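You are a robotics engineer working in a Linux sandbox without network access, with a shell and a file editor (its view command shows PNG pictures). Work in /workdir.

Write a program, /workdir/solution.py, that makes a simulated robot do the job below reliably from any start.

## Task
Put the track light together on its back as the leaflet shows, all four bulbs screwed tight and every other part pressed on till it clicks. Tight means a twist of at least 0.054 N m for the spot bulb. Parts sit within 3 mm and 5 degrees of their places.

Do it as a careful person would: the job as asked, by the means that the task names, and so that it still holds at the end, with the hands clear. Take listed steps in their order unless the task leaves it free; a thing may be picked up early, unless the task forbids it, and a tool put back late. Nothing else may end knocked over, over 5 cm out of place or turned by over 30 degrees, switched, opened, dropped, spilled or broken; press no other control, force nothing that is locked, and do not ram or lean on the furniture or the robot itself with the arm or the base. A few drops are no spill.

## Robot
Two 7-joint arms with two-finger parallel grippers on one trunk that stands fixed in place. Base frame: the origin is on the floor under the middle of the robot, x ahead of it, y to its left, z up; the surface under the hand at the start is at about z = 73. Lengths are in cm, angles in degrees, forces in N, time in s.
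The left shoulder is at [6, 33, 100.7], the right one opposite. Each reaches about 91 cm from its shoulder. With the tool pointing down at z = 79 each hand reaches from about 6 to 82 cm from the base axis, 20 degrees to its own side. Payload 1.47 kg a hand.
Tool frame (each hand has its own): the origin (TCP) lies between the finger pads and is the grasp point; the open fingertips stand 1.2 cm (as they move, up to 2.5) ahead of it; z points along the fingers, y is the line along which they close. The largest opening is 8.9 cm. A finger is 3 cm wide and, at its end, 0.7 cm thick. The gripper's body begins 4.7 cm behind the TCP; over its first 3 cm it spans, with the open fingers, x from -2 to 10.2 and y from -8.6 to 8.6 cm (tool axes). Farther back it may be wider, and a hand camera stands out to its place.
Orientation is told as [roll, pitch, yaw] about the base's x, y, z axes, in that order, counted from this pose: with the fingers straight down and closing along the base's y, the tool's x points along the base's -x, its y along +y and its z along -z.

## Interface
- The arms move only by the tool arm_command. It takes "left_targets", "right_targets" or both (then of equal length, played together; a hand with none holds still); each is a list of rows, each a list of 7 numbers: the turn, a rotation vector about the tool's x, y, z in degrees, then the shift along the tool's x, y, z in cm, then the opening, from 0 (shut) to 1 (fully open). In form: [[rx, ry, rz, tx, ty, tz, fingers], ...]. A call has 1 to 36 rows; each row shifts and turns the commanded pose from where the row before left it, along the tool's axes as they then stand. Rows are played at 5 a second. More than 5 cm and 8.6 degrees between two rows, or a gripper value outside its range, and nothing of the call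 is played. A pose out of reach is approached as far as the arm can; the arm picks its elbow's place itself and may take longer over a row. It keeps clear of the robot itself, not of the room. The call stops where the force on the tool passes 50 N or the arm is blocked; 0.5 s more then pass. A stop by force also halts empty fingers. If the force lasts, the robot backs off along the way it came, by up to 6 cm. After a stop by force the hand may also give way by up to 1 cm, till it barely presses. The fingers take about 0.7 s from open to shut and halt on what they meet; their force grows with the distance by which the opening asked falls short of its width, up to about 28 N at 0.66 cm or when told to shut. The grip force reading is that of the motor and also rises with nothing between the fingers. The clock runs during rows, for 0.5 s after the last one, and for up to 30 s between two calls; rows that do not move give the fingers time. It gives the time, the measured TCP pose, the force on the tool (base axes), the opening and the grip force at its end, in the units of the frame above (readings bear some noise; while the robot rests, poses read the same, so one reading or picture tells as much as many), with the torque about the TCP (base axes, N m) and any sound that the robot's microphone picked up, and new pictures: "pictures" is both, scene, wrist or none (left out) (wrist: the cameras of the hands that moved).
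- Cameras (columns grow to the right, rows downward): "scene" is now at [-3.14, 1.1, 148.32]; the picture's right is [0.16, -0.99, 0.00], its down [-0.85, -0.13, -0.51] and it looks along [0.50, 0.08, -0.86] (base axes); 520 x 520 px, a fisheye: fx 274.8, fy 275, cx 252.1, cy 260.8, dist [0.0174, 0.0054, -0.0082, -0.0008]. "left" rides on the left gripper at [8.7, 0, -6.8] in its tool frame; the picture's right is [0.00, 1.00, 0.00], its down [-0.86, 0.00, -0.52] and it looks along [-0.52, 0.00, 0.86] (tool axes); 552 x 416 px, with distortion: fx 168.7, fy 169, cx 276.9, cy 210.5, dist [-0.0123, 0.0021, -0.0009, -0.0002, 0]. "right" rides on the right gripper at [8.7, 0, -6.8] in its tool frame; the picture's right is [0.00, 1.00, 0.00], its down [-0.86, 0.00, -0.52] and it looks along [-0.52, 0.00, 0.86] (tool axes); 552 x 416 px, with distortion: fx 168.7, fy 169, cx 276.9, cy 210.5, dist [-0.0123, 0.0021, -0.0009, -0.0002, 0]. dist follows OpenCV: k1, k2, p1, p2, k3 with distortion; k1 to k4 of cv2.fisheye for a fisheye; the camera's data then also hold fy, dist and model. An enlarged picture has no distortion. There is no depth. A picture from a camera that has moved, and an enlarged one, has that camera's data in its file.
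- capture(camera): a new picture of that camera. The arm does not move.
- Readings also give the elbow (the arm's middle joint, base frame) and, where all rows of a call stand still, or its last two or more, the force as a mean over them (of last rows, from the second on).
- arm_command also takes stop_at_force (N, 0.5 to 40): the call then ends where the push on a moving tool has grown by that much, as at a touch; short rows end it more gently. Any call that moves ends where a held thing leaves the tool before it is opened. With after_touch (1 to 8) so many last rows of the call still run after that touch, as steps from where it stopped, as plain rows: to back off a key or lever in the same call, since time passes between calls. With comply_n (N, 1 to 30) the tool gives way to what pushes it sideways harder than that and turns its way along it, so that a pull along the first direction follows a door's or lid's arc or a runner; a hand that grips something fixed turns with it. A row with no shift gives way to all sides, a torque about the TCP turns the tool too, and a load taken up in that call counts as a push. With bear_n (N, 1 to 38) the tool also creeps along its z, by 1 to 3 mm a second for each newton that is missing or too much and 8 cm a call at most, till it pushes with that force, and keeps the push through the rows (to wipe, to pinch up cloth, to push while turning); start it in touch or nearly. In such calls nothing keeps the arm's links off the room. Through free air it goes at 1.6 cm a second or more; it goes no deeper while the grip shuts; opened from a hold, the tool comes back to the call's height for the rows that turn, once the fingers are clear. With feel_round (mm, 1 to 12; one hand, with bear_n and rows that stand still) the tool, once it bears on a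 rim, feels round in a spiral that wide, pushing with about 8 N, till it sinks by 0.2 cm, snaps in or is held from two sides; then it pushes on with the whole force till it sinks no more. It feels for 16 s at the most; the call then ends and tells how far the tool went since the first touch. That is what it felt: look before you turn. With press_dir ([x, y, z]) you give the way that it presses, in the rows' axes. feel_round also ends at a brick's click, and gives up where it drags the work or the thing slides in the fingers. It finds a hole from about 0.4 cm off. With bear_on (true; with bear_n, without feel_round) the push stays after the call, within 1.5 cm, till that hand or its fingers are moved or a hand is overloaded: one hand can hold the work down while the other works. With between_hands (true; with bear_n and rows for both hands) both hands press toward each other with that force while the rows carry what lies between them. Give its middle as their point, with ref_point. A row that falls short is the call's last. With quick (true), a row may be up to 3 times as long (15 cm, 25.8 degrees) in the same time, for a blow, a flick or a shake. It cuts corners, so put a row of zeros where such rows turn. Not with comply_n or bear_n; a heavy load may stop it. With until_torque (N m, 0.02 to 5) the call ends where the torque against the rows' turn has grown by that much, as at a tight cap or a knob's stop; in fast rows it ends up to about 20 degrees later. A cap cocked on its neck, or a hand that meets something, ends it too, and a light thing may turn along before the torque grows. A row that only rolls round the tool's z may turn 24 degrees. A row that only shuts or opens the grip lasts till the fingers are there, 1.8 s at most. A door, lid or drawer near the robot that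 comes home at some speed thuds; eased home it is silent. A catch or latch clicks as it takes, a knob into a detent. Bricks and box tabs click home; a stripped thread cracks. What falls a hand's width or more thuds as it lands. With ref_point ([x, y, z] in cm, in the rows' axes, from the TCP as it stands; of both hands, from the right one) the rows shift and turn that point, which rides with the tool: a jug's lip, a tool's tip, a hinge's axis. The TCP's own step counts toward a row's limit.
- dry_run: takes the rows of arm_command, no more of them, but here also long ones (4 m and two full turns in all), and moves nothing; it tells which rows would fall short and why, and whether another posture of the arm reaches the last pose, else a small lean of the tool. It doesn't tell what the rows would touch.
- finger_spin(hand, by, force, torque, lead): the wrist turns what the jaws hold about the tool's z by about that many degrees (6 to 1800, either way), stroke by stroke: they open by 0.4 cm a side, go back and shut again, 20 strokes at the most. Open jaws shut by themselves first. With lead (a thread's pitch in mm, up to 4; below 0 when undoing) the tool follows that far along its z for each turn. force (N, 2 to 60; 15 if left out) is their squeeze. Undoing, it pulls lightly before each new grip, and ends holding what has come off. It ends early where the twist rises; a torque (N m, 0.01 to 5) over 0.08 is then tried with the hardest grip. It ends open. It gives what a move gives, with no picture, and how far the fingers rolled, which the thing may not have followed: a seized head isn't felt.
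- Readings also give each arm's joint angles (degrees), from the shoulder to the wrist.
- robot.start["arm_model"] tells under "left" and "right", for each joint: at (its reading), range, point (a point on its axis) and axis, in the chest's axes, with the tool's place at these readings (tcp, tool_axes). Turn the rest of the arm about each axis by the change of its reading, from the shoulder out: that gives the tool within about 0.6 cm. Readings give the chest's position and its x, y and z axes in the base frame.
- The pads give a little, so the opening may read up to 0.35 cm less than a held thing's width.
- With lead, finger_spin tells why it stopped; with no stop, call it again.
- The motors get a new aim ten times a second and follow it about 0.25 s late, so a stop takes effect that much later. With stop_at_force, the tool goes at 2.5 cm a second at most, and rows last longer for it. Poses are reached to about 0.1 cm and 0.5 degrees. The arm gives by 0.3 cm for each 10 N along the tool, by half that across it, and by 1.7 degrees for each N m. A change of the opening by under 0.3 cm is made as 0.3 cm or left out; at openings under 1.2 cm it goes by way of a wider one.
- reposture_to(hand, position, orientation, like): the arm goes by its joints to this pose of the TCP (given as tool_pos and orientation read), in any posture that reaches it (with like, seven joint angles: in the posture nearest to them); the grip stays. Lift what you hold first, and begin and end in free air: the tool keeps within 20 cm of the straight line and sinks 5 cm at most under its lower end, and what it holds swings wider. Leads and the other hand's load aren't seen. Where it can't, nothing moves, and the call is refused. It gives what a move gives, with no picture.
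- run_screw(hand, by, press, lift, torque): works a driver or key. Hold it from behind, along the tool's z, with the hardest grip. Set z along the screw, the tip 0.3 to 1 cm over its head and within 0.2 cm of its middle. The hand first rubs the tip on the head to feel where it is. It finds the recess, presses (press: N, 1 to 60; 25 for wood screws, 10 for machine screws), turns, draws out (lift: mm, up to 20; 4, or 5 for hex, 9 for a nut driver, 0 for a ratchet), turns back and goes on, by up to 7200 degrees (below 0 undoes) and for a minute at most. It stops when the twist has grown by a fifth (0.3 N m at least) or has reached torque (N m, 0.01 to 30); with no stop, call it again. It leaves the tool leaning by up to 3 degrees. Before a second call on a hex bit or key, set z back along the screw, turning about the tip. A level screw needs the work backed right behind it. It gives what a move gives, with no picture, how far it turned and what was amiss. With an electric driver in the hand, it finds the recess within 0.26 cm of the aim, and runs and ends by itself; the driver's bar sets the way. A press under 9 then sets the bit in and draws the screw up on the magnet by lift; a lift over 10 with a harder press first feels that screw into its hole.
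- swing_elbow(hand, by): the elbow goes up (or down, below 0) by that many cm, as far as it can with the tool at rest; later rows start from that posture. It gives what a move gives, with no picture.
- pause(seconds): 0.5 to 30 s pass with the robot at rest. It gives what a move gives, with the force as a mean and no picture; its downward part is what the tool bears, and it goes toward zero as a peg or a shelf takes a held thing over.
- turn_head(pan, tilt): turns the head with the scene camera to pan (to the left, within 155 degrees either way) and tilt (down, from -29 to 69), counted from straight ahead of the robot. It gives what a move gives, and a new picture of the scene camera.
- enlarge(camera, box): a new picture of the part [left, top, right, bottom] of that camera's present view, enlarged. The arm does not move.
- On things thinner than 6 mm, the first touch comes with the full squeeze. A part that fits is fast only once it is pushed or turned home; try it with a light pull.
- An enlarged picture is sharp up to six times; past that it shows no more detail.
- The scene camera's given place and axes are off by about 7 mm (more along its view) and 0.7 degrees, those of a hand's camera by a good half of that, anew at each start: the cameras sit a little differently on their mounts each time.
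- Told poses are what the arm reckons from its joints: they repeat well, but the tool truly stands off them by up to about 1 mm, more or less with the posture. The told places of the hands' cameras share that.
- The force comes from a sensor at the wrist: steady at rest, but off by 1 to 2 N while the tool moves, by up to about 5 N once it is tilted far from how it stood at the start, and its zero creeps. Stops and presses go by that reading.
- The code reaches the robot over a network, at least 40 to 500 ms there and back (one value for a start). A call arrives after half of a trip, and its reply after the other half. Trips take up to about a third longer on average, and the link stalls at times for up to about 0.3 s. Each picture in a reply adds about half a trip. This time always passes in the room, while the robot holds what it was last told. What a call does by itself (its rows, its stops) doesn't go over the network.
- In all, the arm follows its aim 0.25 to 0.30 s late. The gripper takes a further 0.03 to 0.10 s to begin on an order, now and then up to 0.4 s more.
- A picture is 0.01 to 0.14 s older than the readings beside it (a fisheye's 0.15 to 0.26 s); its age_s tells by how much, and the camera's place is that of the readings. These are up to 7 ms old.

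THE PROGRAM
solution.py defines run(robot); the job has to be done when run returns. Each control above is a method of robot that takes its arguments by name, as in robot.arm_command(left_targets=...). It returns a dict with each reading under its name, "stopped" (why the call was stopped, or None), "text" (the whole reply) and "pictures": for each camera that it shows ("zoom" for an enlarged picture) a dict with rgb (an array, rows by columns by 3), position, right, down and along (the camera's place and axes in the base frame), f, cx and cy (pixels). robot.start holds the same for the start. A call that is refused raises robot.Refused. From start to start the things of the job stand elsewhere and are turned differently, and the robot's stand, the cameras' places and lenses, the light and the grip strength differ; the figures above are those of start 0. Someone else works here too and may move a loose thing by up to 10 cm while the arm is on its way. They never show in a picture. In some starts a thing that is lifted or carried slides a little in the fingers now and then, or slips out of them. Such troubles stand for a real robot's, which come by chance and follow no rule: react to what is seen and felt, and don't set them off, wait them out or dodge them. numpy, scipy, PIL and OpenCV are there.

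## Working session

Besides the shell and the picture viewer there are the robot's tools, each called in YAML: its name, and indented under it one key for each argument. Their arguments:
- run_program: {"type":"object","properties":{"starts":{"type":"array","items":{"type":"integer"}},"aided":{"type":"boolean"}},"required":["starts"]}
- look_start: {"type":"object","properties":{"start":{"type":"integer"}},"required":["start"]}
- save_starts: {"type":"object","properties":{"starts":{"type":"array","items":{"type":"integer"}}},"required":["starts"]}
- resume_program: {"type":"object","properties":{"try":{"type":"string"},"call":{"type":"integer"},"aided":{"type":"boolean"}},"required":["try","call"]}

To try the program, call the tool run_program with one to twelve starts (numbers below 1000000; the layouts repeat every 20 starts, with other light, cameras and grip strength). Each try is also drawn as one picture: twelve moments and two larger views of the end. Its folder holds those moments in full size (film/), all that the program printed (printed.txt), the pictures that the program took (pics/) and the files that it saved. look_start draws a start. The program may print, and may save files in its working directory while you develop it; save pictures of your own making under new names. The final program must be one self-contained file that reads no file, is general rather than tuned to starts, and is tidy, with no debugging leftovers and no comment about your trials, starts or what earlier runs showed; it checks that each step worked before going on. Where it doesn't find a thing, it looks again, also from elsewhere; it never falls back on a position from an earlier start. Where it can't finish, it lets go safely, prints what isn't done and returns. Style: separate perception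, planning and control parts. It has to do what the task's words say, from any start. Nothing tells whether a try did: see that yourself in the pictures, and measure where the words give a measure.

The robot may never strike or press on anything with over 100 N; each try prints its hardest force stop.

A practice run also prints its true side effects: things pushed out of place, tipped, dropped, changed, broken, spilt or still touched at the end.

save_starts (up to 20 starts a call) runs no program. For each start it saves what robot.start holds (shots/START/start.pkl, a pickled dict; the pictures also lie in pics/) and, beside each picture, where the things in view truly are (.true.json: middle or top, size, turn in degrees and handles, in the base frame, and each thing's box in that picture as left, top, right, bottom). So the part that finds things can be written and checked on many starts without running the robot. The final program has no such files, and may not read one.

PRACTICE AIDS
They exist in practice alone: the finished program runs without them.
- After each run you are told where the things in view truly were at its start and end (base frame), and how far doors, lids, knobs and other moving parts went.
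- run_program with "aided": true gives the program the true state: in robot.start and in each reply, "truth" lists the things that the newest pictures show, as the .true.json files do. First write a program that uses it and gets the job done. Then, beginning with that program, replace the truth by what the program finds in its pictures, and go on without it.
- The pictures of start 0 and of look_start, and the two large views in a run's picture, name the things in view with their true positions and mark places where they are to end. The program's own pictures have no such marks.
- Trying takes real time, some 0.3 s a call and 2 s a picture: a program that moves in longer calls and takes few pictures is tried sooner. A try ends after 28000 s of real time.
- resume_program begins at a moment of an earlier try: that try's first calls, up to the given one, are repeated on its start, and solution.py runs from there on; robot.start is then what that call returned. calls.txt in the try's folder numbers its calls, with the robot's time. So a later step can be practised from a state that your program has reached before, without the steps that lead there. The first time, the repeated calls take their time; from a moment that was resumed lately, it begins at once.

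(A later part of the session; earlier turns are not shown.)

```bash
cd /workdir; ls runs | tail -12; grep -v '   \. ' runs/028_start46/log.txt | cut -c1-220 | head -150
```

```text
027_start45
027_start9
028_start40
028_start41
028_start42
028_start43
028_start44
028_start45
028_start46
028_start47
028_start52
028_start53
   9.4 #6    find_upright bulb -> (<44.31 -32.53 74.09 y30.0 t-0.0,0.0> m=0.44)
   9.4 #6    find_upright bulb -> (<44.63 -23.07 74.56 y28.9 t0.0,-0.0> m=0.54)
   9.4 #6    find_upright bulb -> (<45.12 -22.52 75.50 y28.9 t-0.0,-0.0> m=0.41)
   9.4 #6    find_upright bulb -> (<43.47 -32.48 71.89 y30.1 t0.0,0.0> m=0.52)
   9.4 #6    find_upright bulb -> (<44.97 -22.94 74.93 y29.4 t0.0,-0.0> m=0.58)
   9.4 #6    find_upright bulb -> (<45.04 -22.97 75.10 y29.5 t-0.0,0.0> m=0.52)
  13.4 #8    find_upright bulb -> (<44.87 -23.07 74.94 y29.5 t0.0,0.0> m=0.88)
  15.7 #10    find_upright bulb -> (<45.01 -23.04 74.87 y29.4 t0.0,-0.0> m=0.93)
  18.3 #12    find_upright bulb -> (<45.24 -22.98 74.92 y29.6 t0.0,0.0> m=0.82)
  21.8 #14    find_upright bulb -> (<45.23 -22.67 74.70 y29.6 t0.0,0.0> m=0.86)
  25.3 #16    find_upright bulb -> (<45.47 -22.85 74.69 y29.8 t-0.0,0.0> m=0.80)
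  28.4 #18    find_upright bulb -> (<45.41 -22.84 74.72 y29.6 t-0.0,0.0> m=0.84)
  31.6 #20    find_upright bulb -> (<45.44 -22.82 74.77 y29.7 t0.0,0.0> m=0.93)
  34.3 #22    find_upright bulb -> (<45.43 -22.83 74.76 y29.7 t-0.0,0.0> m=0.78)
  36.3 #23 < sight [44.95 -22.94 82.00] -> [45.44 -22.84 81.84] [0.27 -0.14 0.02] [0.29 0.64 0.04]
  42.9 #28    find_upright bulb -> (<45.59 26.11 74.37 y30.3 t0.0,0.0> m=0.52)
  42.9 #28    find_upright bulb -> (<45.70 25.95 74.64 y29.9 t0.0,0.0> m=0.56)
  42.9 #28    find_upright bulb -> (<46.50 24.78 76.37 y31.0 t-0.0,0.0> m=0.32)
  42.9 #28    find_upright bulb -> (<44.97 35.47 72.91 y30.3 t0.0,-0.0> m=0.54)
  42.9 #28    find_upright bulb -> (<45.77 25.99 74.93 y30.2 t-0.0,0.0> m=0.56)
  42.9 #28    find_upright bulb -> (<46.36 34.44 76.17 y30.4 t-0.0,0.0> m=0.40)
  47.5 #30    find_upright bulb -> (<45.74 26.01 75.00 y30.3 t0.0,0.0> m=0.92)
  50.1 #32    find_upright bulb -> (<45.69 26.13 75.03 y30.2 t0.0,0.0> m=0.90)
  52.5 #34    find_upright bulb -> (<45.53 26.29 75.03 y30.4 t-0.0,-0.0> m=0.82)
  56.1 #36    find_upright bulb -> (<45.43 26.28 74.74 y30.3 t0.0,-0.0> m=0.83)
  59.7 #38    find_upright bulb -> (<45.44 26.23 74.76 y30.3 t-0.0,-0.0> m=0.80)
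  63.1 #40    find_upright bulb -> (<45.49 26.23 74.79 y30.0 t-0.0,-0.0> m=0.87)
  66.3 #42    find_upright bulb -> (<45.47 26.20 74.81 y30.0 t0.0,-0.0> m=0.90)
  69.0 #44    find_upright bulb -> (<45.47 26.23 74.80 y30.0 t-0.0,-0.0> m=0.81)
  71.0 #45 < sight [45.68 25.98 81.69] -> [45.48 26.22 81.92] [0.13 -0.19 0.17] [-0.64 0.16 0.41]
  83.9 #55    find_upright track -> (<65.98 1.74 74.72 y89.9 t0.0,-0.0> m=0.63)
  83.9 #55    find_upright holder -> (<45.48 7.54 74.74 y0.0 t0.0,0.0> m=0.86 <45.49 -4.06 74.68 y0.0 t0.0,-0.0> m=0.85 <45.46 16.95 74.70 y0.0 t0.0,-0.0> m=0.84 <45.44 -13.45 74.62 y0.0 t0.0,-0.0> m=0.81 <54.16 6.92 74.
  83.9 #55    find_upright shade -> (<54.44 7.20 74.40 y0.0 t0.0,-0.0> m=0.71 <54.39 -31.78 74.61 y0.0 t-0.0,-0.0> m=0.70 <54.53 35.19 74.78 y-0.0 t0.0,0.0> m=0.70 <54.48 -3.76 74.45 y-0.0 t-0.0,0.0> m=0.62 <46.51 -4.56 
  83.9 #55    find_upright bulb -> (<45.39 -22.77 74.56 y29.1 t0.0,-0.0> m=0.56 <45.44 26.29 74.63 y30.3 t-0.0,0.0> m=0.54 <45.45 35.32 74.61 y30.6 t-0.0,0.0> m=0.51 <45.30 -31.79 74.49 y29.5 t-0.0,0.0> m=0.49 <54.61 7.3
  83.9 #55    find_upright cover -> (<63.38 -36.62 74.60 y90.2 t-0.0,-0.0> m=0.63 <67.66 -1.01 74.75 y89.9 t0.0,0.0> m=0.35 <61.26 3.42 74.33 y90.5 t0.0,-0.0> m=0.27 <67.19 3.14 75.11 y89.9 t0.0,-0.0> m=0.24)
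  83.9 #55    find_upright adapter -> (<54.51 16.74 74.66 y90.4 t-0.0,-0.0> m=0.63 <54.46 -13.29 74.58 y89.6 t-0.0,0.0> m=0.62 <54.49 25.72 74.70 y90.1 t-0.0,0.0> m=0.59 <54.46 -22.25 74.69 y89.9 t-0.0,-0.0> m=0.57 <61.8
  83.9 #55    find_upright power connector -> (<63.04 39.26 74.64 y89.9 t-0.0,0.0> m=0.64 <62.02 5.36 74.71 y90.5 t-0.0,0.0> m=0.42 <54.55 -12.71 74.77 y89.3 t0.0,0.0> m=0.41 <54.57 17.45 75.00 y91.2 t0.0,0.0> m=0.39)
  83.9 #55    find_upright end stop -> (<54.43 -11.82 74.70 y88.5 t0.0,0.0> m=0.52 <70.89 39.24 74.59 y90.2 t-0.0,-0.0> m=0.49 <54.35 -23.75 74.69 y89.5 t0.0,-0.0> m=0.48 <70.71 -35.80 74.61 y89.7 t-0.0,0.0> m=0.45 <54.0
  83.9 #55 < survey -> None 74.78 track<65.98 1.74 74.72 y89.9 t0.0,-0.0> 20
 110.2 #58    find_upright end stop -> (<70.70 -35.89 74.62 y89.8 t-0.0,-0.0> m=0.87)
 110.2 #58    refine_standing end stop -> <70.70 -35.89 74.63 y89.7 t-0.0,0.0> m=0.88 chg [-0.01 -0.09 0.02]
 110.2 #58    refine_standing end stop -> <70.70 -35.89 74.63 y89.7 t-0.0,-0.0> m=0.88 chg [-0.00 0.00 0.00]
 110.2 #58    find_again end stop -> <70.70 -35.89 74.63 y89.7 t-0.0,0.0> m=0.88
 113.5 #61    refine_standing end stop -> <70.69 -35.90 74.59 y89.5 t-0.0,0.0> m=0.84 chg [-0.01 -0.01 -0.04]
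 113.5 #61 < straddle end stop<70.69 -35.90 74.59 y89.5 t-0.0,0.0> grip<70.70 -35.89 78.61 y-90.3 t0.0,0.0> 3.50/5.10 -> True
 119.9 #63 PRINT TEST end s [74.40 -33.80] r
 134.3 #70 PRINT end stop: toppled
 139.2 #73    find_upright end stop -> (<71.58 -33.26 74.78 y179.5 t0.0,0.0> m=0.21)
 139.2 #73    refine_standing end stop -> <71.12 -36.09 74.79 y89.7 t-0.0,0.0> m=0.19 chg [0.40 -0.29 0.01]
 139.2 #73    refine_standing end stop -> <71.59 -33.26 74.77 y179.6 t0.0,0.0> m=0.37 chg [0.00 0.00 -0.00]
 139.2 #73    find_again end stop -> <71.59 -33.26 74.77 y179.6 t0.0,0.0> m=0.37
 139.2 #73 PRINT end stop: it isn't where it was
 139.2 #73 >>> search end stop
 145.4 #77    find_anyhow end stop [70.71 -35.80 74.78] 3 -> (([76.90 -35.19 76.45] [-0.19 -0.98 0.05] 0.40) ([76.99 -35.12 76.55] [-0.17 -0.98 0.11] 0.36) ([76.33 -35.18 75.99] [-0.23 -0.97 -0.00] 0.35) ([76.97 -35.27 7
 162.0 #81    find_anyhow end stop [76.90 -35.19 74.78] 1 -> (([76.91 -35.14 76.44] [-0.25 -0.96 0.15] 0.37) ([76.97 -35.21 76.05] [-0.25 -0.96 0.14] 0.32) ([76.96 -35.23 76.35] [-0.24 -0.97 0.10] 0.30) ([77.29 -35.20 75
 169.8 #85    find_anyhow end stop [70.71 -35.80 73.00] 3 -> (([77.12 -35.29 74.50] [-0.27 -0.95 0.14] 0.54) ([77.12 -35.43 74.39] [-0.27 -0.96 0.06] 0.52) ([77.25 -35.45 74.06] [-0.28 -0.96 0.05] 0.52) ([77.13 -35.32 74
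 187.0 #89    find_anyhow end stop [77.12 -35.29 73.00] 1 -> (([77.24 -35.41 74.08] [-0.25 -0.97 -0.01] 0.73) ([77.23 -35.41 74.08] [-0.25 -0.97 -0.01] 0.73) ([77.23 -35.41 74.08] [-0.25 -0.97 -0.01] 0.73) ([77.24 -35.41
 200.1 #93    find_upright end stop -> (<70.79 39.30 74.71 y90.1 t0.0,0.0> m=0.86)
 200.1 #93    refine_standing end stop -> <70.79 39.30 74.71 y89.9 t-0.0,-0.0> m=0.87 chg [-0.10 0.06 0.12]
 200.1 #93    refine_standing end stop -> <70.79 39.29 74.72 y90.0 t0.0,0.0> m=0.88 chg [0.00 -0.01 0.02]
 200.1 #93    find_again end stop -> <70.79 39.29 74.72 y90.0 t0.0,0.0> m=0.88
 203.7 #96    refine_standing end stop -> <70.77 39.31 74.70 y90.2 t0.0,0.0> m=0.82 chg [-0.02 0.02 -0.03]
 203.7 #96 < straddle end stop<70.77 39.31 74.70 y90.2 t0.0,0.0> grip<70.79 39.29 78.71 y90.0 t0.0,0.0> 3.50/5.10 -> True
 209.9 #98 PRINT TEST end s [71.90 33.20] p
 225.2 #105 PRINT end stop: toppled
 225.2 #105 ===== install end stop<70.89 39.24 74.78 y90.0 t0.0,0.0> 28.70
 230.0 #108    find_upright end stop -> (<71.57 37.57 74.78 y-0.0 t0.0,-0.0> m=0.22)
 230.0 #108    refine_standing end stop -> <71.12 39.66 74.79 y90.0 t-0.0,-0.0> m=0.19 chg [0.23 0.42 0.01]
 230.0 #108    refine_standing end stop -> <71.57 36.79 74.77 y-0.0 t0.0,0.0> m=0.36 chg [0.00 -0.78 -0.01]
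 230.0 #108    find_again end stop -> <71.57 36.79 74.77 y-0.0 t0.0,0.0> m=0.36
 230.0 #108 PRINT end stop: it isn't where it was
 230.0 #108 >>> search end stop
 236.6 #112    find_anyhow end stop [70.89 39.24 74.78] 3 -> (([70.55 34.43 76.04] [0.00 0.01 -1.00] 0.61) ([70.55 34.43 76.04] [0.00 0.02 -1.00] 0.61) ([70.54 34.45 74.88] [0.01 -0.02 1.00] 0.58) ([70.42 34.26 75.31] [0
 254.3 #116    find_anyhow end stop [70.55 34.43 74.78] 1 -> (([70.53 34.44 76.12] [-0.01 0.01 -1.00] 0.68) ([70.53 34.44 76.12] [-0.01 0.01 -1.00] 0.68) ([70.53 34.44 76.12] [-0.01 0.01 -1.00] 0.68) ([70.53 34.44 76.12]
 254.3 #116 >>> pick_up end stop<70.54 34.43 77.52 y136.3 t0.3,-0.3>
 263.9 #119    find_again end stop -> <70.49 34.47 77.51 y136.3 t0.2,-0.0> m=0.86
 267.0 #122    refine_freely end stop <70.49 34.47 77.51 y136.3 t0.2,-0.0> -> <70.49 34.47 77.52 y136.3 t-0.8,0.9> m=0.88 chg [0.02 -0.02 0.01] [-0.98 -0.98 0.06] each (0.88)
 267.0 #122 < straddle end stop<70.49 34.47 77.52 y136.3 t-0.8,0.9> grip<70.49 34.47 78.86 y136.3 t0.0,0.0> 1.54/3.14 -> True
 274.2 #124 >>> pass_over 1
 285.7 #129    refine_freely end stop <46.06 1.16 102.97 y-89.7 t0.3,-89.7> -> <46.00 1.37 102.77 y-90.1 t-0.0,-88.3> m=0.79 chg [-0.07 0.21 -0.16] [-1.69 0.36 -0.35] each (0.79)
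 287.6 #131    refine_freely end stop <46.00 1.37 102.77 y-90.1 t-0.0,-88.3> -> <46.00 1.41 102.71 y-90.3 t-0.3,-86.6> m=0.83 chg [-0.01 0.04 -0.01] [-1.62 0.17 -0.22] each (0.83)
 293.2 #133 >>> part_hands
 306.4 #138 ===== install end stop<46.00 1.41 102.71 y-90.3 t-0.3,-86.6> -28.70
 309.5 #140    refine_held end stop -> <65.82 -30.36 84.17 y90.1 t-0.2,0.2> m=0.76 chg [-0.11 -0.04 0.08]
 309.5 #141    refine_standing track -> <66.04 1.72 74.71 y89.8 t0.0,-0.0> m=0.77 chg [0.06 -0.02 -0.00]
 325.5 #148 < insert <65.92 -26.98 76.11 y89.8 t0.0,0.0> -> True [-0.02 -0.02 -0.10] True
 329.6 #151    refine_standing end stop -> <65.86 -27.10 76.03 y89.5 t0.0,0.0> m=0.88 chg [-0.06 -0.12 -0.08]
 329.6 #151 < inspect end stop<65.86 -27.10 76.03 y89.5 t0.0,0.0> <65.92 -26.98 76.11 y89.8 t0.0,0.0> -> True [-0.06 -0.12 -0.08]
 329.6 #151 < press_home <65.92 -26.98 76.11 y89.8 t0.0,0.0> -> True
 329.6 #151 >>> pick_up end stop<77.58 -34.05 74.09 y-104.4 t-14.4,-75.6>
 336.9 #154    find_again end stop -> <77.53 -34.08 74.06 y-105.0 t-15.0,-75.0> m=0.85
 340.2 #156 < straddle end stop<77.53 -34.08 74.06 y-105.0 t-15.0,-75.0> grip<76.75 -37.02 75.69 y-105.0 t0.0,0.0> 3.50/5.10 -> False
 342.7 #159    find_again end stop -> <77.55 -34.08 74.07 y-104.9 t-14.9,-75.1> m=0.88
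 346.0 #161 < straddle end stop<77.55 -34.08 74.07 y-104.9 t-14.9,-75.1> grip<76.77 -37.03 75.71 y-104.9 t0.0,0.0> 3.50/5.10 -> False
 348.5 #164    find_again end stop -> <77.55 -34.07 74.06 y-104.8 t-14.8,-75.2> m=0.89
 351.7 #166 < straddle end stop<77.55 -34.07 74.06 y-104.8 t-14.8,-75.2> grip<76.77 -37.03 75.71 y-104.8 t0.0,0.0> 3.50/5.10 -> False
 353.0 #167 PRINT end stop: it can't be gripped
 353.0 #167 >>> search end stop
 358.1 #171    find_anyhow end stop [77.19 -35.43 74.78] 3 -> (([77.11 -35.37 74.49] [-0.25 -0.97 -0.00] 0.48) ([77.32 -35.41 75.50] [-0.24 -0.97 -0.03] 0.39) ([76.92 -35.66 74.59] [-0.27 -0.93 0.25] 0.38) ([76.14 -35.16
 374.1 #175    find_anyhow end stop [77.11 -35.37 74.78] 1 -> (([77.22 -35.40 74.16] [-0.25 -0.97 -0.01] 0.64) ([77.21 -35.78 73.85] [-0.25 -0.93 0.28] 0.52) ([77.27 -35.30 75.80] [-0.25 -0.96 0.14] 0.40) ([77.23 -35.39 
 374.1 #175 >>> pick_up end stop<77.56 -34.04 74.18 y-104.2 t-14.2,-75.8>
 381.6 #178    find_again end stop -> <77.54 -34.06 74.07 y-104.8 t-14.8,-75.1> m=0.89
 384.9 #180 < straddle end stop<77.54 -34.06 74.07 y-104.8 t-14.8,-75.1> grip<76.76 -37.01 75.72 y-104.8 t0.0,0.0> 3.50/5.10 -> False
 387.4 #183    find_again end stop -> <77.52 -34.07 74.05 y-104.9 t-14.9,-75.1> m=0.90
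 390.7 #185 < straddle end stop<77.52 -34.07 74.05 y-104.9 t-14.9,-75.1> grip<76.74 -37.03 75.70 y-104.9 t0.0,0.0> 3.50/5.10 -> False
 393.2 #188    find_again end stop -> <77.57 -34.06 74.07 y-104.8 t-14.8,-75.2> m=0.89
 396.3 #190 < straddle end stop<77.57 -34.06 74.07 y-104.8 t-14.8,-75.2> grip<76.79 -37.02 75.72 y-104.8 t0.0,0.0> 3.50/5.10 -> False
 397.6 #191 PRINT end stop: it can't be gripped
 397.6 #191 >>> search end stop
 402.7 #195    find_anyhow end stop [77.21 -35.41 74.78] 3 -> (([77.11 -35.38 74.55] [-0.24 -0.97 -0.00] 0.47) ([77.21 -35.20 75.98] [-0.11 -0.99 -0.00] 0.39) ([77.11 -35.37 76.37] [-0.28 -0.96 0.02] 0.39) ([66.62 -29.14
 415.2 #199    find_anyhow end stop [77.11 -35.38 74.78] 1 -> (([77.20 -35.39 74.21] [-0.24 -0.97 -0.01] 0.62) ([77.13 -35.73 74.07] [-0.23 -0.93 0.28] 0.45) ([76.97 -35.21 75.90] [-0.25 -0.96 0.15] 0.35) ([77.09 -35.31 
 415.2 #199 >>> pick_up end stop<77.54 -34.03 74.22 y-104.1 t-14.1,-75.9>
 421.6 #202    find_again end stop -> <77.55 -34.07 74.06 y-104.9 t-14.9,-75.1> m=0.88
 424.9 #204 < straddle end stop<77.55 -34.07 74.06 y-104.9 t-14.9,-75.1> grip<76.77 -37.02 75.72 y-104.9 t0.0,0.0> 3.50/5.10 -> False
 427.4 #207    find_again end stop -> <77.58 -34.06 74.04 y-104.9 t-14.9,-75.0> m=0.89
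 430.6 #209 < straddle end stop<77.58 -34.06 74.04 y-104.9 t-14.9,-75.0> grip<76.80 -37.02 75.69 y-104.9 t0.0,0.0> 3.50/5.10 -> False
 433.1 #212    find_again end stop -> <77.56 -34.09 74.05 y-104.9 t-14.9,-75.1> m=0.87
 436.4 #214 < straddle end stop<77.56 -34.09 74.05 y-104.9 t-14.9,-75.1> grip<76.78 -37.04 75.70 y-104.9 t0.0,0.0> 3.50/5.10 -> False
 437.7 #215 PRINT end stop: it can't be gripped
 437.7 #215 >>> search end stop
 442.8 #219    find_anyhow end stop [77.20 -35.44 74.78] 3 -> (([77.11 -35.36 74.58] [-0.24 -0.97 -0.01] 0.48) ([76.98 -35.31 76.39] [-0.26 -0.96 0.02] 0.40) ([76.91 -35.63 74.95] [-0.27 -0.93 0.23] 0.38) ([76.95 -35.33 
 457.7 #223    find_anyhow end stop [77.11 -35.36 74.78] 1 -> (([77.20 -35.40 74.26] [-0.24 -0.97 -0.01] 0.59) ([77.17 -35.75 73.99] [-0.24 -0.93 0.27] 0.44) ([77.27 -35.31 75.83] [-0.25 -0.96 0.15] 0.38) ([77.03 -35.38 
 465.1 #227    find_anyhow end stop [77.20 -35.44 73.00] 3 -> (([77.39 -35.40 73.93] [-0.26 -0.97 -0.01] 0.62) ([77.10 -35.35 74.46] [-0.25 -0.97 -0.00] 0.59) ([77.34 -35.38 73.99] [-0.25 -0.97 -0.01] 0.56) ([77.18 -35.3
 481.1 #231    find_anyhow end stop [77.39 -35.40 73.00] 1 -> (([77.23 -35.39 74.18] [-0.25 -0.97 -0.01] 0.63) ([77.23 -35.39 74.18] [-0.25 -0.97 -0.01] 0.63) ([77.23 -35.39 74.18] [-0.25 -0.97 -0.01] 0.63) ([77.23 -35.3
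 488.9 #235    find_anyhow end stop [68.89 -34.62 74.78] 3 -> (([76.72 -34.89 76.57] [-0.06 -0.99 0.11] 0.43) ([76.95 -35.24 75.80] [-0.25 -0.97 0.07] 0.42) ([76.92 -35.02 76.04] [-0.15 -0.99 0.06] 0.40) ([77.13 -35.21 7
 502.8 #239    find_anyhow end stop [68.89 -34.62 73.00] 3 -> (([77.19 -35.32 74.18] [-0.26 -0.97 -0.00] 0.50) ([77.19 -35.34 74.16] [-0.26 -0.97 0.00] 0.50) ([77.00 -35.35 74.51] [-0.30 -0.95 0.12] 0.46) ([77.31 -35.41 
 518.5 #243    find_anyhow end stop [58.10 -34.62 74.78] 3 -> (([65.39 -29.15 76.06] [0.03 0.42 0.91] 0.36) ([65.45 -30.21 76.23] [-0.02 1.00 0.08] 0.34) ([54.44 -24.68 76.09] [-0.02 0.28 0.96] 0.31) ([58.15 -43.03 76.42
 532.1 #247    find_anyhow end stop [65.39 -29.15 74.78] 1 -> (([65.81 -28.60 76.38] [-0.11 0.11 -0.99] 0.27) ([66.04 -28.20 76.27] [0.03 -0.01 1.00] 0.25) ([65.37 -28.65 76.03] [0.02 0.73 0.68] 0.24) ([66.06 -28.15 76.2
 540.1 #251    find_anyhow end stop [58.15 -43.03 74.78] 1 -> (([60.15 -43.47 76.79] [-0.06 0.97 -0.22] 0.20) ([58.80 -43.50 76.70] [-0.03 0.97 -0.22] 0.19) ([61.79 -40.47 76.05] [-0.00 -0.06 -1.00] 0.18) ([61.37 -40.72 
 547.0 #255    find_anyhow end stop [58.10 -34.62 73.00] 3 -> (([66.05 -29.12 73.82] [0.47 0.04 0.88] 0.44) ([58.00 -40.95 74.35] [-0.01 0.39 0.92] 0.37) ([58.38 -40.51 74.22] [0.16 0.38 0.91] 0.36) ([66.26 -30.23 74.12]
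 560.6 #259    find_anyhow end stop [58.00 -40.95 73.00] 1 -> (([58.52 -40.65 74.16] [0.19 0.35 0.92] 0.30) ([58.57 -43.73 74.50] [0.42 0.26 0.87] 0.29) ([58.07 -41.10 74.17] [-0.02 0.32 0.95] 0.25) ([61.23 -40.23 74.40]
 569.2 #263    find_anyhow end stop [68.89 -16.65 74.78] 3 -> (([74.75 -27.62 75.70] [-1.00 0.02 -0.04] 0.28) ([74.61 -27.65 76.52] [0.01 -0.94 -0.35] 0.26) ([73.35 -27.49 75.88] [1.00 -0.01 0.04] 0.26) ([74.63 -26.55 76
 585.4 #267    find_anyhow end stop [74.75 -27.62 74.78] 1 -> (([74.84 -31.06 75.46] [-0.01 -0.01 -1.00] 0.21) ([75.06 -28.10 75.52] [-0.98 0.06 0.20] 0.18) ([72.30 -24.14 76.07] [0.99 -0.01 -0.14] 0.17) ([75.47 -28.20 7
 592.6 #271    find_anyhow end stop [68.89 -16.65 73.00] 3 -> (([72.18 -27.57 73.99] [-0.33 0.07 0.94] 0.25) ([72.15 -27.58 74.01] [-0.34 0.06 0.94] 0.24) ([71.76 -24.76 73.85] [-0.34 -0.06 0.94] 0.23) ([75.46 -26.53 73.
 608.2 #275    find_anyhow end stop [58.10 -16.65 74.78] 3 -> (([54.43 -8.69 76.79] [-0.86 -0.44 -0.27] 0.24) ([50.93 -12.43 76.03] [0.02 -0.39 0.92] 0.23) ([55.27 -9.10 76.29] [-0.78 0.15 0.60] 0.21) ([50.91 -13.03 76.1
 623.8 #279    find_anyhow end stop [47.30 -34.62 74.78] 3 -> (([53.63 -24.14 76.02] [0.03 -0.00 1.00] 0.31) ([53.62 -24.77 75.76] [0.00 0.46 0.89] 0.28) ([43.44 -25.41 76.76] [-0.99 0.05 -0.09] 0.27) ([53.27 -24.47 76.3
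 638.1 #283    find_anyhow end stop [43.44 -25.41 74.78] 1 -> (([42.71 -23.53 76.81] [-0.96 0.11 -0.26] 0.24) ([42.57 -23.80 75.71] [-0.66 -0.51 0.55] 0.23) ([43.02 -27.45 76.20] [0.41 -0.02 0.91] 0.23) ([41.13 -27.28 75
 645.4 #287    find_anyhow end stop [47.30 -34.62 73.00] 3 -> (([53.70 -24.35 74.86] [-0.02 0.51 0.86] 0.36) ([54.05 -24.38 73.66] [0.04 0.31 0.95] 0.33) ([57.89 -40.94 74.58] [0.06 0.40 0.92] 0.33) ([42.34 -41.02 74.20]
 662.0 #291    find_anyhow end stop [42.34 -41.02 73.00] 1 -> (([41.75 -40.39 74.11] [0.27 -0.01 0.96] 0.26) ([44.01 -43.96 74.29] [-0.00 0.95 -0.30] 0.26) ([45.68 -43.87 74.56] [0.00 0.95 -0.30] 0.26) ([42.36 -40.90 73.
 670.5 #295    find_anyhow end stop [47.30 -16.65 74.78] 3 -> (([53.55 -14.38 75.63] [0.01 -0.51 0.86] 0.27) ([36.33 -25.89 76.40] [0.02 0.97 -0.25] 0.27) ([38.69 -22.27 76.05] [1.00 0.01 -0.06] 0.27) ([36.35 -25.98 77.0
 688.3 #299    find_anyhow end stop [47.30 -16.65 73.00] 3 -> (([53.40 -15.39 73.78] [0.08 0.75 0.66] 0.32) ([53.45 -14.93 74.65] [0.05 0.43 0.90] 0.28) ([38.21 -22.85 74.06] [0.95 -0.02 0.32] 0.27) ([53.49 -14.50 74.51]
 705.1 #303    find_anyhow end stop [68.89 1.32 74.78] 3 -> (([60.43 4.96 74.75] [-1.00 0.01 -0.01] 0.43) ([60.04 4.83 75.46] [-0.97 0.00 0.22] 0.39) ([71.57 -5.39 75.04] [0.88 -0.01 0.47] 0.27) ([60.06 4.73 76.06] [0.36
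 721.3 #307    find_anyhow end stop [60.06 4.73 74.78] 1 -> (([61.11 6.27 76.52] [0.41 0.02 0.91] 0.34) ([60.30 4.98 75.78] [-0.96 0.00 0.27] 0.32) ([59.73 5.15 76.53] [-0.96 0.01 -0.28] 0.29) ([60.24 5.76 76.18] [0.83 0
 730.1 #311    find_anyhow end stop [68.89 1.32 73.00] 3 -> (([72.06 -5.51 73.46] [0.99 -0.08 0.10] 0.34) ([72.06 -5.52 73.45] [0.99 -0.07 0.08] 0.33) ([60.29 4.96 74.19] [-0.06 -0.01 1.00] 0.32) ([60.26 4.97 74.17] [-0.
 745.8 #315    find_anyhow end stop [58.10 1.32 74.78] 3 -> (([60.50 4.94 74.83] [-0.99 0.01 -0.14] 0.46) ([61.98 9.14 76.17] [-0.38 -0.03 0.92] 0.35) ([59.96 -1.05 75.46] [-0.99 0.00 0.12] 0.31) ([61.55 9.14 76.45] [-0.
 764.2 #320    find_anyhow end stop [61.98 9.14 74.78] 1 -> (([61.99 9.10 76.13] [-0.38 -0.15 0.91] 0.27) ([61.92 9.05 76.34] [-0.40 -0.14 0.91] 0.26) ([61.45 9.02 76.49] [-0.01 -0.16 0.99] 0.25) ([61.45 9.02 76.48] [-0.
 773.9 #324    find_anyhow end stop [47.30 1.32 74.78] 3 -> (([38.73 2.70 76.12] [1.00 -0.02 -0.04] 0.31) ([38.78 2.67 76.26] [1.00 -0.02 -0.06] 0.30) ([38.74 7.16 76.15] [1.00 0.01 -0.06] 0.29) ([38.77 5.06 76.28] [1.00
 791.4 #328    find_anyhow end stop [38.73 2.70 74.78] 1 -> (([35.75 1.03 76.44] [0.99 -0.00 0.13] 0.26) ([35.83 5.89 75.99] [0.99 -0.01 0.13] 0.25) ([34.91 6.08 76.07] [-0.27 0.14 -0.95] 0.23) ([34.91 6.08 76.08] [-0.27
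 798.5 #332    find_anyhow end stop [38.74 7.16 74.78] 1 -> (([36.05 5.93 76.37] [-0.02 0.00 1.00] 0.32) ([36.37 6.01 76.39] [-0.35 -0.09 0.93] 0.32) ([36.08 6.27 76.47] [-0.04 -0.34 0.94] 0.30) ([35.74 5.76 76.38] [0.99
 805.2 #336    find_anyhow end stop [51.09 7.26 74.78] 1 -> (([51.72 7.44 76.51] [-0.90 -0.42 0.15] 0.19) ([52.03 7.54 76.44] [-0.97 -0.16 0.16] 0.18) ([52.22 5.55 76.20] [0.81 0.04 0.59] 0.15) ([51.86 7.37 75.93] [-0.95
```

```bash
cd /workdir; cat dev/debug.py; cat dev/x_rand.py
```

```text
# ---- dev only ----
import time as _time, traceback as _tb, pickle as _pk
_S = dict(t=0, n=0, f=None, rec=[], last=None, ev=[])
def _fmt(v):
    if isinstance(v, Fit): return _fmt(v.pose) + ' m=%.2f' % v.match
    if isinstance(v, np.ndarray) and v.shape == (4, 4):
        r = rotation_vector(v @ DOWN if v[2, 2] < -0.5 else v)
        w = v @ DOWN if v[2, 2] < -0.5 else v
        return '<%.2f %.2f %.2f y%.1f t%.1f,%.1f>' % (*v[:3, 3], yaw_of(v), *np.degrees(np.arcsin(np.clip(w[:2, 2], -1, 1))))
    if isinstance(v, np.ndarray): return '[' + ' '.join('%.2f' % x for x in v.ravel()) + ']'
    if isinstance(v, (float, np.floating)): return '%.2f' % v
    return str(v).replace('\n', ' | ')
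def log(*a):
    _S['f'].write('%6.1f #%d ' % (_S['t'], _S['n']) + ' '.join(map(_fmt, a)) + '\n'); _S['f'].flush()
class _Proxy:
    def __init__(s, r): s.r = r; s.start = r.start; s.Refused = r.Refused
    def __getattr__(s, name):
        def call(**k):
            rep = getattr(s.r, name)(**k); _S['n'] += 1; _S['t'] = rep.get('t', _S['t'])
            for p in rep.get('pictures', {}).values(): p['n'] = _S['n']
            if name not in ('enlarge', 'capture', 'dry_run'):
                h = k.get('hand') or ('left' if 'left_targets' in k else 'right')
                extra = [l for l in rep['text'].split('\n') if not (l.startswith(('left_', 'right_', 't:', 'chest', 'head', 'stops so')) or 'joints allow' in l)]
                opts = {a: b for a, b in k.items() if 'targets' not in a and a not in ('hand', 'like', 'position', 'orientation')}
                log('   .', h[0], name[:4], len(k.get(h + '_targets', [])), opts or '', rep[h + '_tool_pos'], rep[h + '_orientation'], 'F', rep[h + '_force'], 'T', rep[h + '_wrist_torque'], 'w', rep[h + '_gripper_width'], 'q', [int(x) for x in rep[h + '_joint angles']], *extra)
                for l in extra:
                    if ('left the tool' in l and k.get(h+'_targets',[[1]])[0][-1]==0) or 'blocked' in l or ('heard' in l and 'snap' not in l): _S['ev'].append('%.0f:%s' % (_S['t'], l[-60:] if 'heard' in l else l[14:55]))
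            return rep
        return call
def _wrap(name):
    f = globals()[name]
    def g(kind, a, b, *r, **k):
        out = f(kind, a, b, *r, **k)
        vs = a if isinstance(a, list) else [b]
        _S['rec'].append(dict(fn=name, kind=kind.name, guess=None if isinstance(a, list) else a, args=(b,) + r if isinstance(a, list) else r, kw=k, views=[(v.picture.get('n'), inverse(v.told) @ v.pose, [p for s, p in v.blockers]) for v in vs], out=[(o.pose, o.match) for o in (out if isinstance(out, list) else [out])]))
        return out
    globals()[name] = g
for _n in ('find_upright', 'refine_standing', 'refine_held', 'find_anyhow', 'find_again'): _wrap(_n)
_rf = refine_freely
def refine_freely(kind, guess, *views):
    out = _rf(kind, guess, *views)
    import sys
    if sys._getframe(1).f_code.co_name in ('straddle', 'measure_offered'):
        log('   refine_freely', kind, guess, '->', out, 'chg', carry(out.pose, kind.middle) - carry(guess, kind.middle), rotation_vector(out.pose @ inverse(guess)), 'each', [_rf(kind, guess, v).match for v in views])
        _S['rec'].append(dict(fn='refine_freely', kind=kind.name, guess=guess, args=(), kw={}, views=[(v.picture.get('n'), inverse(v.told) @ v.pose, [p for s, p in v.blockers]) for v in views], out=[(out.pose, out.match)]))
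    return out
_fmt0 = _fmt
def _fmt(v):
    if isinstance(v, Part): return v.kind.name + _fmt0(v.pose)
    if isinstance(v, Kind): return v.name
    if isinstance(v, View): return 'view'
    if isinstance(v, Grip): return 'grip' + _fmt0(v.tool) + ' %.2f/%.2f' % (v.width, v.opening)
    if isinstance(v, (list, tuple)): return '(' + ' '.join(map(_fmt, v)) + ')'
    return _fmt0(v)
def _trace(cls, name, enter=False, extra=None):
    f = getattr(cls, name)
    def g(s, *a, **k):
        if enter: log(enter, name, *a)
        out = f(s, *a, **k)
        if not enter: log('<', name, *a, '->', out, *(extra(s, *a) if extra else ()))
        return out
    setattr(cls, name, g)
def _tracef(name, extra=None):
    f = globals()[name]
    def g(*a, **k):
        out = f(*a, **k); log('  ', name, a[0], '->', out, *(extra(out, *a) if extra else ())); return out
    globals()[name] = g
_tracef('find_upright'); _tracef('find_again')
_fa = find_anyhow
def find_anyhow(kind, views, point, tiles, hunches):
    out = _fa(kind, views, point, tiles, hunches); log('   find_anyhow', kind, point, tiles, '->', [(carry(f.pose, kind.middle), f.pose[:3, 2], f.match) for f in out[:5]]); return out
for _n in ('refine_standing', 'refine_held'): _tracef(_n, lambda o, k, g, *r: ('chg', o.pose[:3, 3] - g[:3, 3]))
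_trace(Job, 'install', '====='); _trace(Job, 'search', '>>>'); _trace(Job, 'put_down', '>>>'); _trace(Job, 'pick_up', '>>>'); _trace(Job, 'pass_over', '>>>'); _trace(Job, 'part_hands', '>>>')
_trace(Job, 'sight', extra=lambda s, *a: (s.arm.mount[:3, 3], rotation_vector(s.arm.mount)))
_trace(Job, 'insert', extra=lambda s, h: (s.load_pose()[:3, 3] - h[:3, 3], s.arm.clicked))
_trace(Job, 'inspect', extra=lambda s, p, h: (p.pose[:3, 3] - h[:3, 3],))
for _n in ('press_home', 'screw_home', 'straddle'): _trace(Job, _n)
_trace(Job, 'survey', extra=lambda s: (s.scene.mat, s.scene.track, len(s.scene.parts)))
_trace(Arm, 'tighten')
_run = run
def run(robot):
    import builtins
    _S.update(t=0, n=0, f=open('log.txt', 'w'), rec=[], ev=[]); c = _time.process_time()
    def pr(*a):
        log('PRINT', *a)
        if 'toppled' not in str(a): builtins.print('%.0f' % _S['t'], *a)
    globals()['print'] = pr
    try: _run(_Proxy(robot))
    except Exception: pr(_tb.format_exc()[-900:])
    _pk.dump(_S['rec'], open('rec.pkl', 'wb'))
    builtins.print('cpu %.0f' % (_time.process_time() - c), _S['ev'])
_asm = Job.assemble
def _assemble(s, kind):
    try: _asm(s, kind)
    except (Trouble, GivenUp): raise
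    except Exception: print(_tb.format_exc()[-900:]); raise
Job.assemble = _assemble


# ---- dev: early parts moved and toppled at random; ends after the cover
import os as _os, re as _re
_rng = np.random.default_rng(int(_re.search(r'start(\d+)', _os.getcwd())[1]) + 1000 * 0)
_left = {STOP: 3, CONNECTOR: 1, COVER: int(_rng.random() < 0.5)}
_home = {}
LEAFLET_ORDER = (STOP, CONNECTOR, COVER)
_install = Job.install
def _inst(job, part, place):
    kind, arm, sc = part.kind, job.arm, job.scene
    if _left[kind]:
        _left[kind] -= 1
        if not job.load: job.take(part)
        orig = min((t for t in sc.laid_out if t.kind is kind), key=lambda t: abs(t.middle[1] - 30 * arm.side)).middle
        for _ in range(999):
            a = _rng.uniform(0, 6.283); p = orig + _rng.uniform(2, 10) * np.array([np.cos(a), np.sin(a), 0])
            if min(t.distance(p) for t in sc.things(part)) > kind.radius * 0.9 + 0.2 and reach_left(arm.side, p + 8 * UP) > 0: break
        fall = _rng.random() < 0.75
        t0 = pointing_down(p[0], p[1], sc.mat + kind.tips + 2.4, arm.side * (90 + _rng.uniform(-50, 50)))
        job.travel(shift(z=9) @ t0, stay_up=True)
        if fall:
            how = _rng.choice(list('ppr')); ang = _rng.uniform(50, 65)
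            cands = [t0 @ (turn(y=s * ang) if how == 'p' else turn(x=s * ang)) for s in (1, -1)]
            t1 = max(cands, key=lambda t: t[2, 0] if how == 'p' else t[0, 2]); clear = 0.5 if how == 'p' else 3.5
        else: t1, clear = t0, -0.3
        print('TEST', kind.name[:5], p[:2].round(1), fall and how)
        arm.move(shift(z=9) @ t1); arm.lower(9 - clear, 4, 0.6)
        job.load = None
        arm.open(arm.width + 0.5); arm.open(arm.width + 1); arm.play([arm.row()] * 2)
        arm.move(shift(z=9) @ t1); arm.move(shift(z=11) @ t0)
        part.pose = upright(orig[0], orig[1], sc.mat, 90)
        raise Trouble('toppled')
    return _install(job, part, place)
Job.install = _inst
MOST_SETBACKS = 16
```

```bash
cd /workdir; grep -n -B12 -A6 'found no way' runs/028_start44/log.txt | cut -c1-260 | head -60; echo ------; grep -n -B5 -A3 'found no way' runs/028_start52/log.txt | cut -c1-260 | head -70
```

```text
194- 362.3 #151    . r arm_ 8 {'stop_at_force': 10} (78.10 -39.76 76.64) (-0.10 0.10 165.70) F (-0.50 -0.50 0.80) T (0.07 -0.05 0.01) w 4.16 q (-5 75 -1 29 1 74 8)
195- 362.3 #152    refine_freely end stop <75.28 -39.07 73.42 y75.3 t48.9,-10.7> -> <75.28 -39.14 73.40 y75.6 t48.5,-9.0> m=0.86 chg [-0.01 -0.03 -0.00] [-1.07 -0.78 1.31] each (0.86)
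196- 362.3 #152 < straddle end stop<75.28 -39.14 73.40 y75.6 t48.5,-9.0> grip<78.16 -39.79 76.57 y165.8 t0.0,0.0> 2.60/4.20 -> True
197- 365.8 #153    . r arm_ 8  (78.09 -39.76 76.60) (0.00 0.10 165.70) F (-0.40 -0.30 1.00) T (0.04 -0.06 0.01) w 2.59 q (-4 75 -1 29 1 74 8)
198- 367.4 #154    . r arm_ 22  (77.84 -39.74 83.76) (-0.10 0.40 165.70) F (-0.90 -0.20 0.50) T (0.03 -0.12 0.01) w 2.59 q (-5 76 -1 17 1 86 8) right hand out of reach, approached as far as the arm can: row 4 (row 4: the arm is stretched; short by 2.9 cm and 0
199- 367.4 #154 >>> pass_over -1
200- 367.4 #154 >>> part_hands
201- 369.4 #155    . l arm_ 3  (42.98 30.02 104.95) (0.10 0.20 89.90) F (-0.30 -0.20 0.10) T (0.02 -0.05 0.00) w 6.69 q (5 -20 0 124 0 76 -85)
202- 371.1 #156    . l arm_ 4  (42.97 30.02 111.99) (0.10 0.20 89.90) F (0.00 -0.10 -0.10) T (0.02 0.00 0.00) w 6.69 q (5 -19 0 111 0 88 -85)
203- 372.9 #157    . l arm_ 4  (43.01 40.10 111.97) (0.10 0.20 89.90) F (-0.20 0.00 -0.30) T (0.00 -0.04 0.00) w 6.69 q (1 -18 -10 110 -3 88 -97)
204- 374.3 #158    . l repo 0  (42.93 29.94 104.98) (0.20 0.00 89.90) F (-0.60 -0.20 0.30) T (0.02 -0.10 0.01) w 6.69 q (6 -20 -1 124 0 77 -85)
205- 377.4 #159    . r repo 0  (42.95 -30.04 105.01) (0.10 -0.10 -89.80) F (-0.60 -0.60 0.30) T (0.08 -0.07 0.00) w 2.59 q (4 -21 0 124 0 76 -85)
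206: 377.4 #159 PRINT end stop: the robot refused: it found no way there; nothing moved
207- 377.4 #159 >>> put_down
208- 381.1 #160    . r arm_ 16  (76.96 -39.55 88.27) (0.00 0.00 168.50) F (-0.60 -0.40 0.30) T (0.07 -0.07 0.00) w 2.59 q (-4 70 -7 20 7 89 4) right hand out of reach, approached as far as the arm can: row 14 (row 14: the arm is stretched; short by 1.2 cm and 
209- 386.4 #161    . r arm_ 9 {'stop_at_force': 10} (78.08 -39.69 78.08) (-0.10 0.00 165.60) F (-0.80 -0.40 0.30) T (0.07 -0.10 0.00) w 2.59 q (-3 75 -6 26 6 77 7)
210- 388.9 #162    . r arm_ 11 {'stop_at_force': 4} (78.09 -39.71 76.81) (-0.10 -0.10 165.60) F (-0.70 -0.10 0.30) T (0.04 -0.08 0.01) w 2.59 q (-3 76 -5 27 6 76 7) stopped in row 8 (right hand): the force on the tool changed by as much as was asked; the comma
211- 390.6 #163    . r arm_ 3  (78.09 -39.71 76.81) (-0.10 -0.10 165.60) F (-0.60 -0.10 0.30) T (0.02 -0.08 0.01) w 4.19 q (-3 76 -5 27 6 75 7)
212- 392.5 #164    . r arm_ 5  (78.05 -39.72 81.03) (-0.10 0.20 165.60) F (-0.80 -0.20 0.90) T (0.05 -0.10 0.00) w 4.19 q (-4 74 -5 24 5 80 7)
------
212- 342.6 #166    . r arm_ 3  (43.14 -30.03 105.04) (-0.30 0.00 -89.80) F (0.00 0.20 -0.40) T (-0.03 0.00 0.00) w 6.68 q (12 -20 -6 123 -2 77 -83)
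213- 344.0 #167    . r arm_ 4  (43.13 -29.97 112.08) (-0.30 0.00 -89.70) F (-0.20 0.20 -0.30) T (-0.03 -0.03 0.01) w 6.68 q (12 -19 -6 111 -2 88 -83)
214- 345.5 #168    . r arm_ 4  (43.12 -40.03 112.08) (-0.30 0.10 -89.80) F (0.00 0.30 -0.30) T (-0.04 0.01 0.00) w 6.68 q (8 -19 -15 110 -4 88 -96)
215- 346.6 #169    . r repo 0  (43.00 -30.01 105.00) (-0.20 0.00 -90.10) F (-0.20 0.30 -0.60) T (-0.04 -0.02 0.01) w 6.68 q (6 -20 -1 123 0 77 -84)
216- 350.1 #170    . l repo 0  (43.01 30.03 104.96) (0.00 -0.20 89.70) F (0.10 0.80 0.80) T (-0.13 0.02 -0.01) w 2.59 q (5 -21 0 124 0 76 -85)
217: 350.1 #170 PRINT end stop: the robot refused: it found no way there; nothing moved
218- 350.1 #170 >>> put_down
219- 353.8 #171    . l arm_ 15  (76.57 41.73 88.15) (0.10 0.50 45.70) F (0.20 1.00 0.40) T (-0.17 0.04 0.00) w 2.59 q (-6 70 -2 20 2 89 -141) left hand out of reach, approached as far as the arm can: row 13 (row 13: the arm is stretched; short by 0.7 cm and 1.
220- 358.8 #172    . l arm_ 9 {'stop_at_force': 10} (77.24 41.80 78.15) (0.30 0.10 44.20) F (-0.10 1.20 0.90) T (-0.19 -0.02 0.00) w 2.59 q (-6 69 -1 37 1 72 -143)
--
235- 375.9 #183    . r arm_ 3  (43.00 -30.01 105.00) (-0.20 0.10 -90.10) F (0.10 0.00 -0.30) T (-0.01 0.01 0.00) w 8.29 q (6 -20 -1 124 0 77 -84)
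236- 377.4 #184    . r arm_ 4  (42.96 -30.03 112.02) (-0.10 0.10 -90.10) F (0.00 0.20 -0.10) T (-0.04 -0.01 0.01) w 8.29 q (6 -19 -1 111 0 88 -84)
237- 378.8 #185    . r arm_ 4  (43.04 -40.08 111.99) (-0.20 0.20 -90.10) F (0.20 0.20 -0.50) T (-0.03 0.04 0.00) w 8.29 q (2 -18 -10 110 -3 88 -97)
238- 380.7 #186    . r repo 0  (42.98 -29.99 104.98) (-0.20 0.10 -90.10) F (0.10 0.00 -0.20) T (0.01 0.01 0.00) w 8.29 q (7 -20 -2 124 0 77 -84)
239- 383.5 #187    . l repo 0  (42.97 29.99 105.00) (0.00 -0.20 90.10) F (0.20 1.10 0.60) T (-0.17 0.03 0.00) w 2.59 q (4 -21 0 124 0 76 -85)
240: 383.5 #187 PRINT end stop: the robot refused: it found no way there; nothing moved
241- 383.5 #187 >>> put_down
242- 387.0 #188    . l arm_ 15  (76.78 41.66 87.98) (-0.30 0.10 44.90) F (0.30 1.30 0.00) T (-0.20 0.06 -0.01) w 2.59 q (-6 72 -2 16 2 90 -142) left hand out of reach, approached as far as the arm can: row 13 (row 13: the arm is stretched; short by 0.6 cm and 
243- 392.1 #189    . l arm_ 8 {'stop_at_force': 10} (77.29 41.79 78.13) (-0.30 0.10 44.40) F (0.00 1.40 1.00) T (-0.23 0.00 -0.01) w 2.59 q (-6 69 -1 39 1 71 -143)
--
258- 409.8 #200    . r arm_ 3  (43.01 -30.10 105.00) (-0.20 0.10 -90.10) F (0.10 0.10 -0.30) T (-0.02 0.00 0.00) w 8.89 q (6 -20 -2 124 0 77 -84)
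259- 411.3 #201    . r arm_ 4  (43.00 -30.11 112.03) (-0.20 0.10 -90.10) F (0.00 0.20 0.00) T (-0.03 0.00 0.00) w 8.89 q (7 -19 -2 111 0 88 -84)
260- 413.5 #202    . r arm_ 4  (43.07 -40.00 112.03) (-0.20 0.10 -90.10) F (-0.10 0.10 -0.10) T (-0.01 -0.01 0.00) w 8.89 q (3 -18 -11 110 -3 88 -97)
261- 415.4 #203    . r repo 0  (42.97 -30.03 105.00) (-0.10 0.20 -89.80) F (0.20 0.10 -0.10) T (-0.02 0.03 0.00) w 8.89 q (7 -21 -2 124 0 76 -84)
262- 418.1 #204    . l repo 0  (43.00 30.04 104.92) (0.10 -0.20 89.90) F (0.40 0.90 0.70) T (-0.14 0.05 0.00) w 2.59 q (4 -20 0 124 0 76 -85)
263: 418.1 #204 PRINT end stop: the robot refused: it found no way there; nothing moved
264- 418.1 #204 >>> put_down
265- 421.4 #205    . l arm_ 15  (76.95 41.81 88.14) (-0.30 -0.40 45.00) F (-0.20 1.00 0.60) T (-0.16 -0.04 0.00) w 2.59 q (-7 71 0 17 0 89 -142) left hand out of reach, approached as far as the arm can: row 13 (row 13: the arm is stretched; short by 0.6 cm and
266- 426.4 #206    . l arm_ 9 {'stop_at_force': 10} (77.37 41.92 78.07) (0.20 -0.50 44.50) F (0.30 0.90 1.10) T (-0.15 0.05 0.00) w 2.59 q (-6 69 0 39 0 71 -142)
--
281- 443.5 #217    . r arm_ 3  (42.99 -30.05 105.00) (-0.10 0.20 -89.80) F (0.10 0.20 -0.10) T (-0.03 0.02 0.00) w 8.89 q (7 -21 -2 124 0 76 -84)
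282- 444.9 #218    . r arm_ 4  (42.97 -30.06 111.99) (0.00 0.20 -89.80) F (0.40 -0.10 -0.10) T (0.01 0.05 0.00) w 8.89 q (7 -19 -2 111 0 88 -84)
283- 447.1 #219    . r arm_ 4  (43.04 -39.91 111.98) (-0.10 0.20 -89.80) F (0.10 0.20 -0.10) T (-0.04 0.00 0.00) w 8.89 q (3 -19 -11 110 -3 88 -97)
284- 449.0 #220    . r repo 0  (42.99 -30.02 104.96) (-0.10 0.20 -89.80) F (0.00 0.10 -0.10) T (-0.02 -0.01 0.00) w 8.89 q (8 -21 -3 124 0 76 -84)
285- 451.9 #221    . l repo 0  (42.99 29.96 104.89) (0.10 -0.20 90.00) F (0.70 0.90 0.60) T (-0.14 0.11 0.00) w 2.59 q (5 -20 0 124 0 76 -84)
286: 451.9 #221 PRINT end stop: the robot refused: it found no way there; nothing moved
287- 451.9 #221 >>> put_down
288- 455.9 #222    . l arm_ 15  (76.63 41.77 88.36) (0.10 0.20 45.30) F (0.50 0.80 0.80) T (-0.12 0.08 0.00) w 2.59 q (-6 70 -2 19 2 90 -142) left hand out of reach, approached as far as the arm can: row 13 (row 13: the arm is stretched; short by 0.7 cm and 1.
289- 461.8 #223    . l arm_ 9 {'stop_at_force': 10} (77.19 42.01 77.95) (0.20 0.30 44.30) F (0.30 0.70 0.70) T (-0.12 0.05 0.00) w 2.59 q (-6 70 -1 37 1 72 -143)
```

```bash
cd /workdir; sed -n '198p;208p' runs/028_start44/log.txt; grep -h 'out of reach' runs/02[2678]_start*/log.txt | sed -E 's/.*(hand out of reach)/\1/' | sed -E 's/[0-9]+(\.[0-9]+)?/N/g' | sort | uniq -c | sort -rn | head; for d in runs/022_start*; do echo $d $(grep -c 'out of reach' $d/log.txt); done
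```

```text
 367.4 #154    . r arm_ 22  (77.84 -39.74 83.76) (-0.10 0.40 165.70) F (-0.90 -0.20 0.50) T (0.03 -0.12 0.01) w 2.59 q (-5 76 -1 17 1 86 8) right hand out of reach, approached as far as the arm can: row 4 (row 4: the arm is stretched; short by 2.9 cm and 0.0 degrees)
 381.1 #160    . r arm_ 16  (76.96 -39.55 88.27) (0.00 0.00 168.50) F (-0.60 -0.40 0.30) T (0.07 -0.07 0.00) w 2.59 q (-4 70 -7 20 7 89 4) right hand out of reach, approached as far as the arm can: row 14 (row 14: the arm is stretched; short by 1.2 cm and 3.0 degrees)
    115 hand out of reach, approached as far as the arm can: row N (row N: the arm is stretched; short by N cm and N degrees)
      2 hand out of reach, approached as far as the arm can: row N (row N: the arm would meet the other arm; short by N cm and N degrees)
      2 hand out of reach, approached as far as the arm can: row N (row N: the arm is stretched; short by N cm and N degrees) the right forearm leant on something, up to N N
      2 hand out of reach, approached as far as the arm can: row N (row N: joint N at its end (N is at the shoulder); short by N cm and N degrees)
runs/022_start40 2
runs/022_start41 0
runs/022_start42 0
runs/022_start43 0
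runs/022_start44 0
runs/022_start45 0
runs/022_start46 0
runs/022_start47 0
runs/022_start52 0
runs/022_start53 0
runs/022_start54 0
runs/022_start55 0
```

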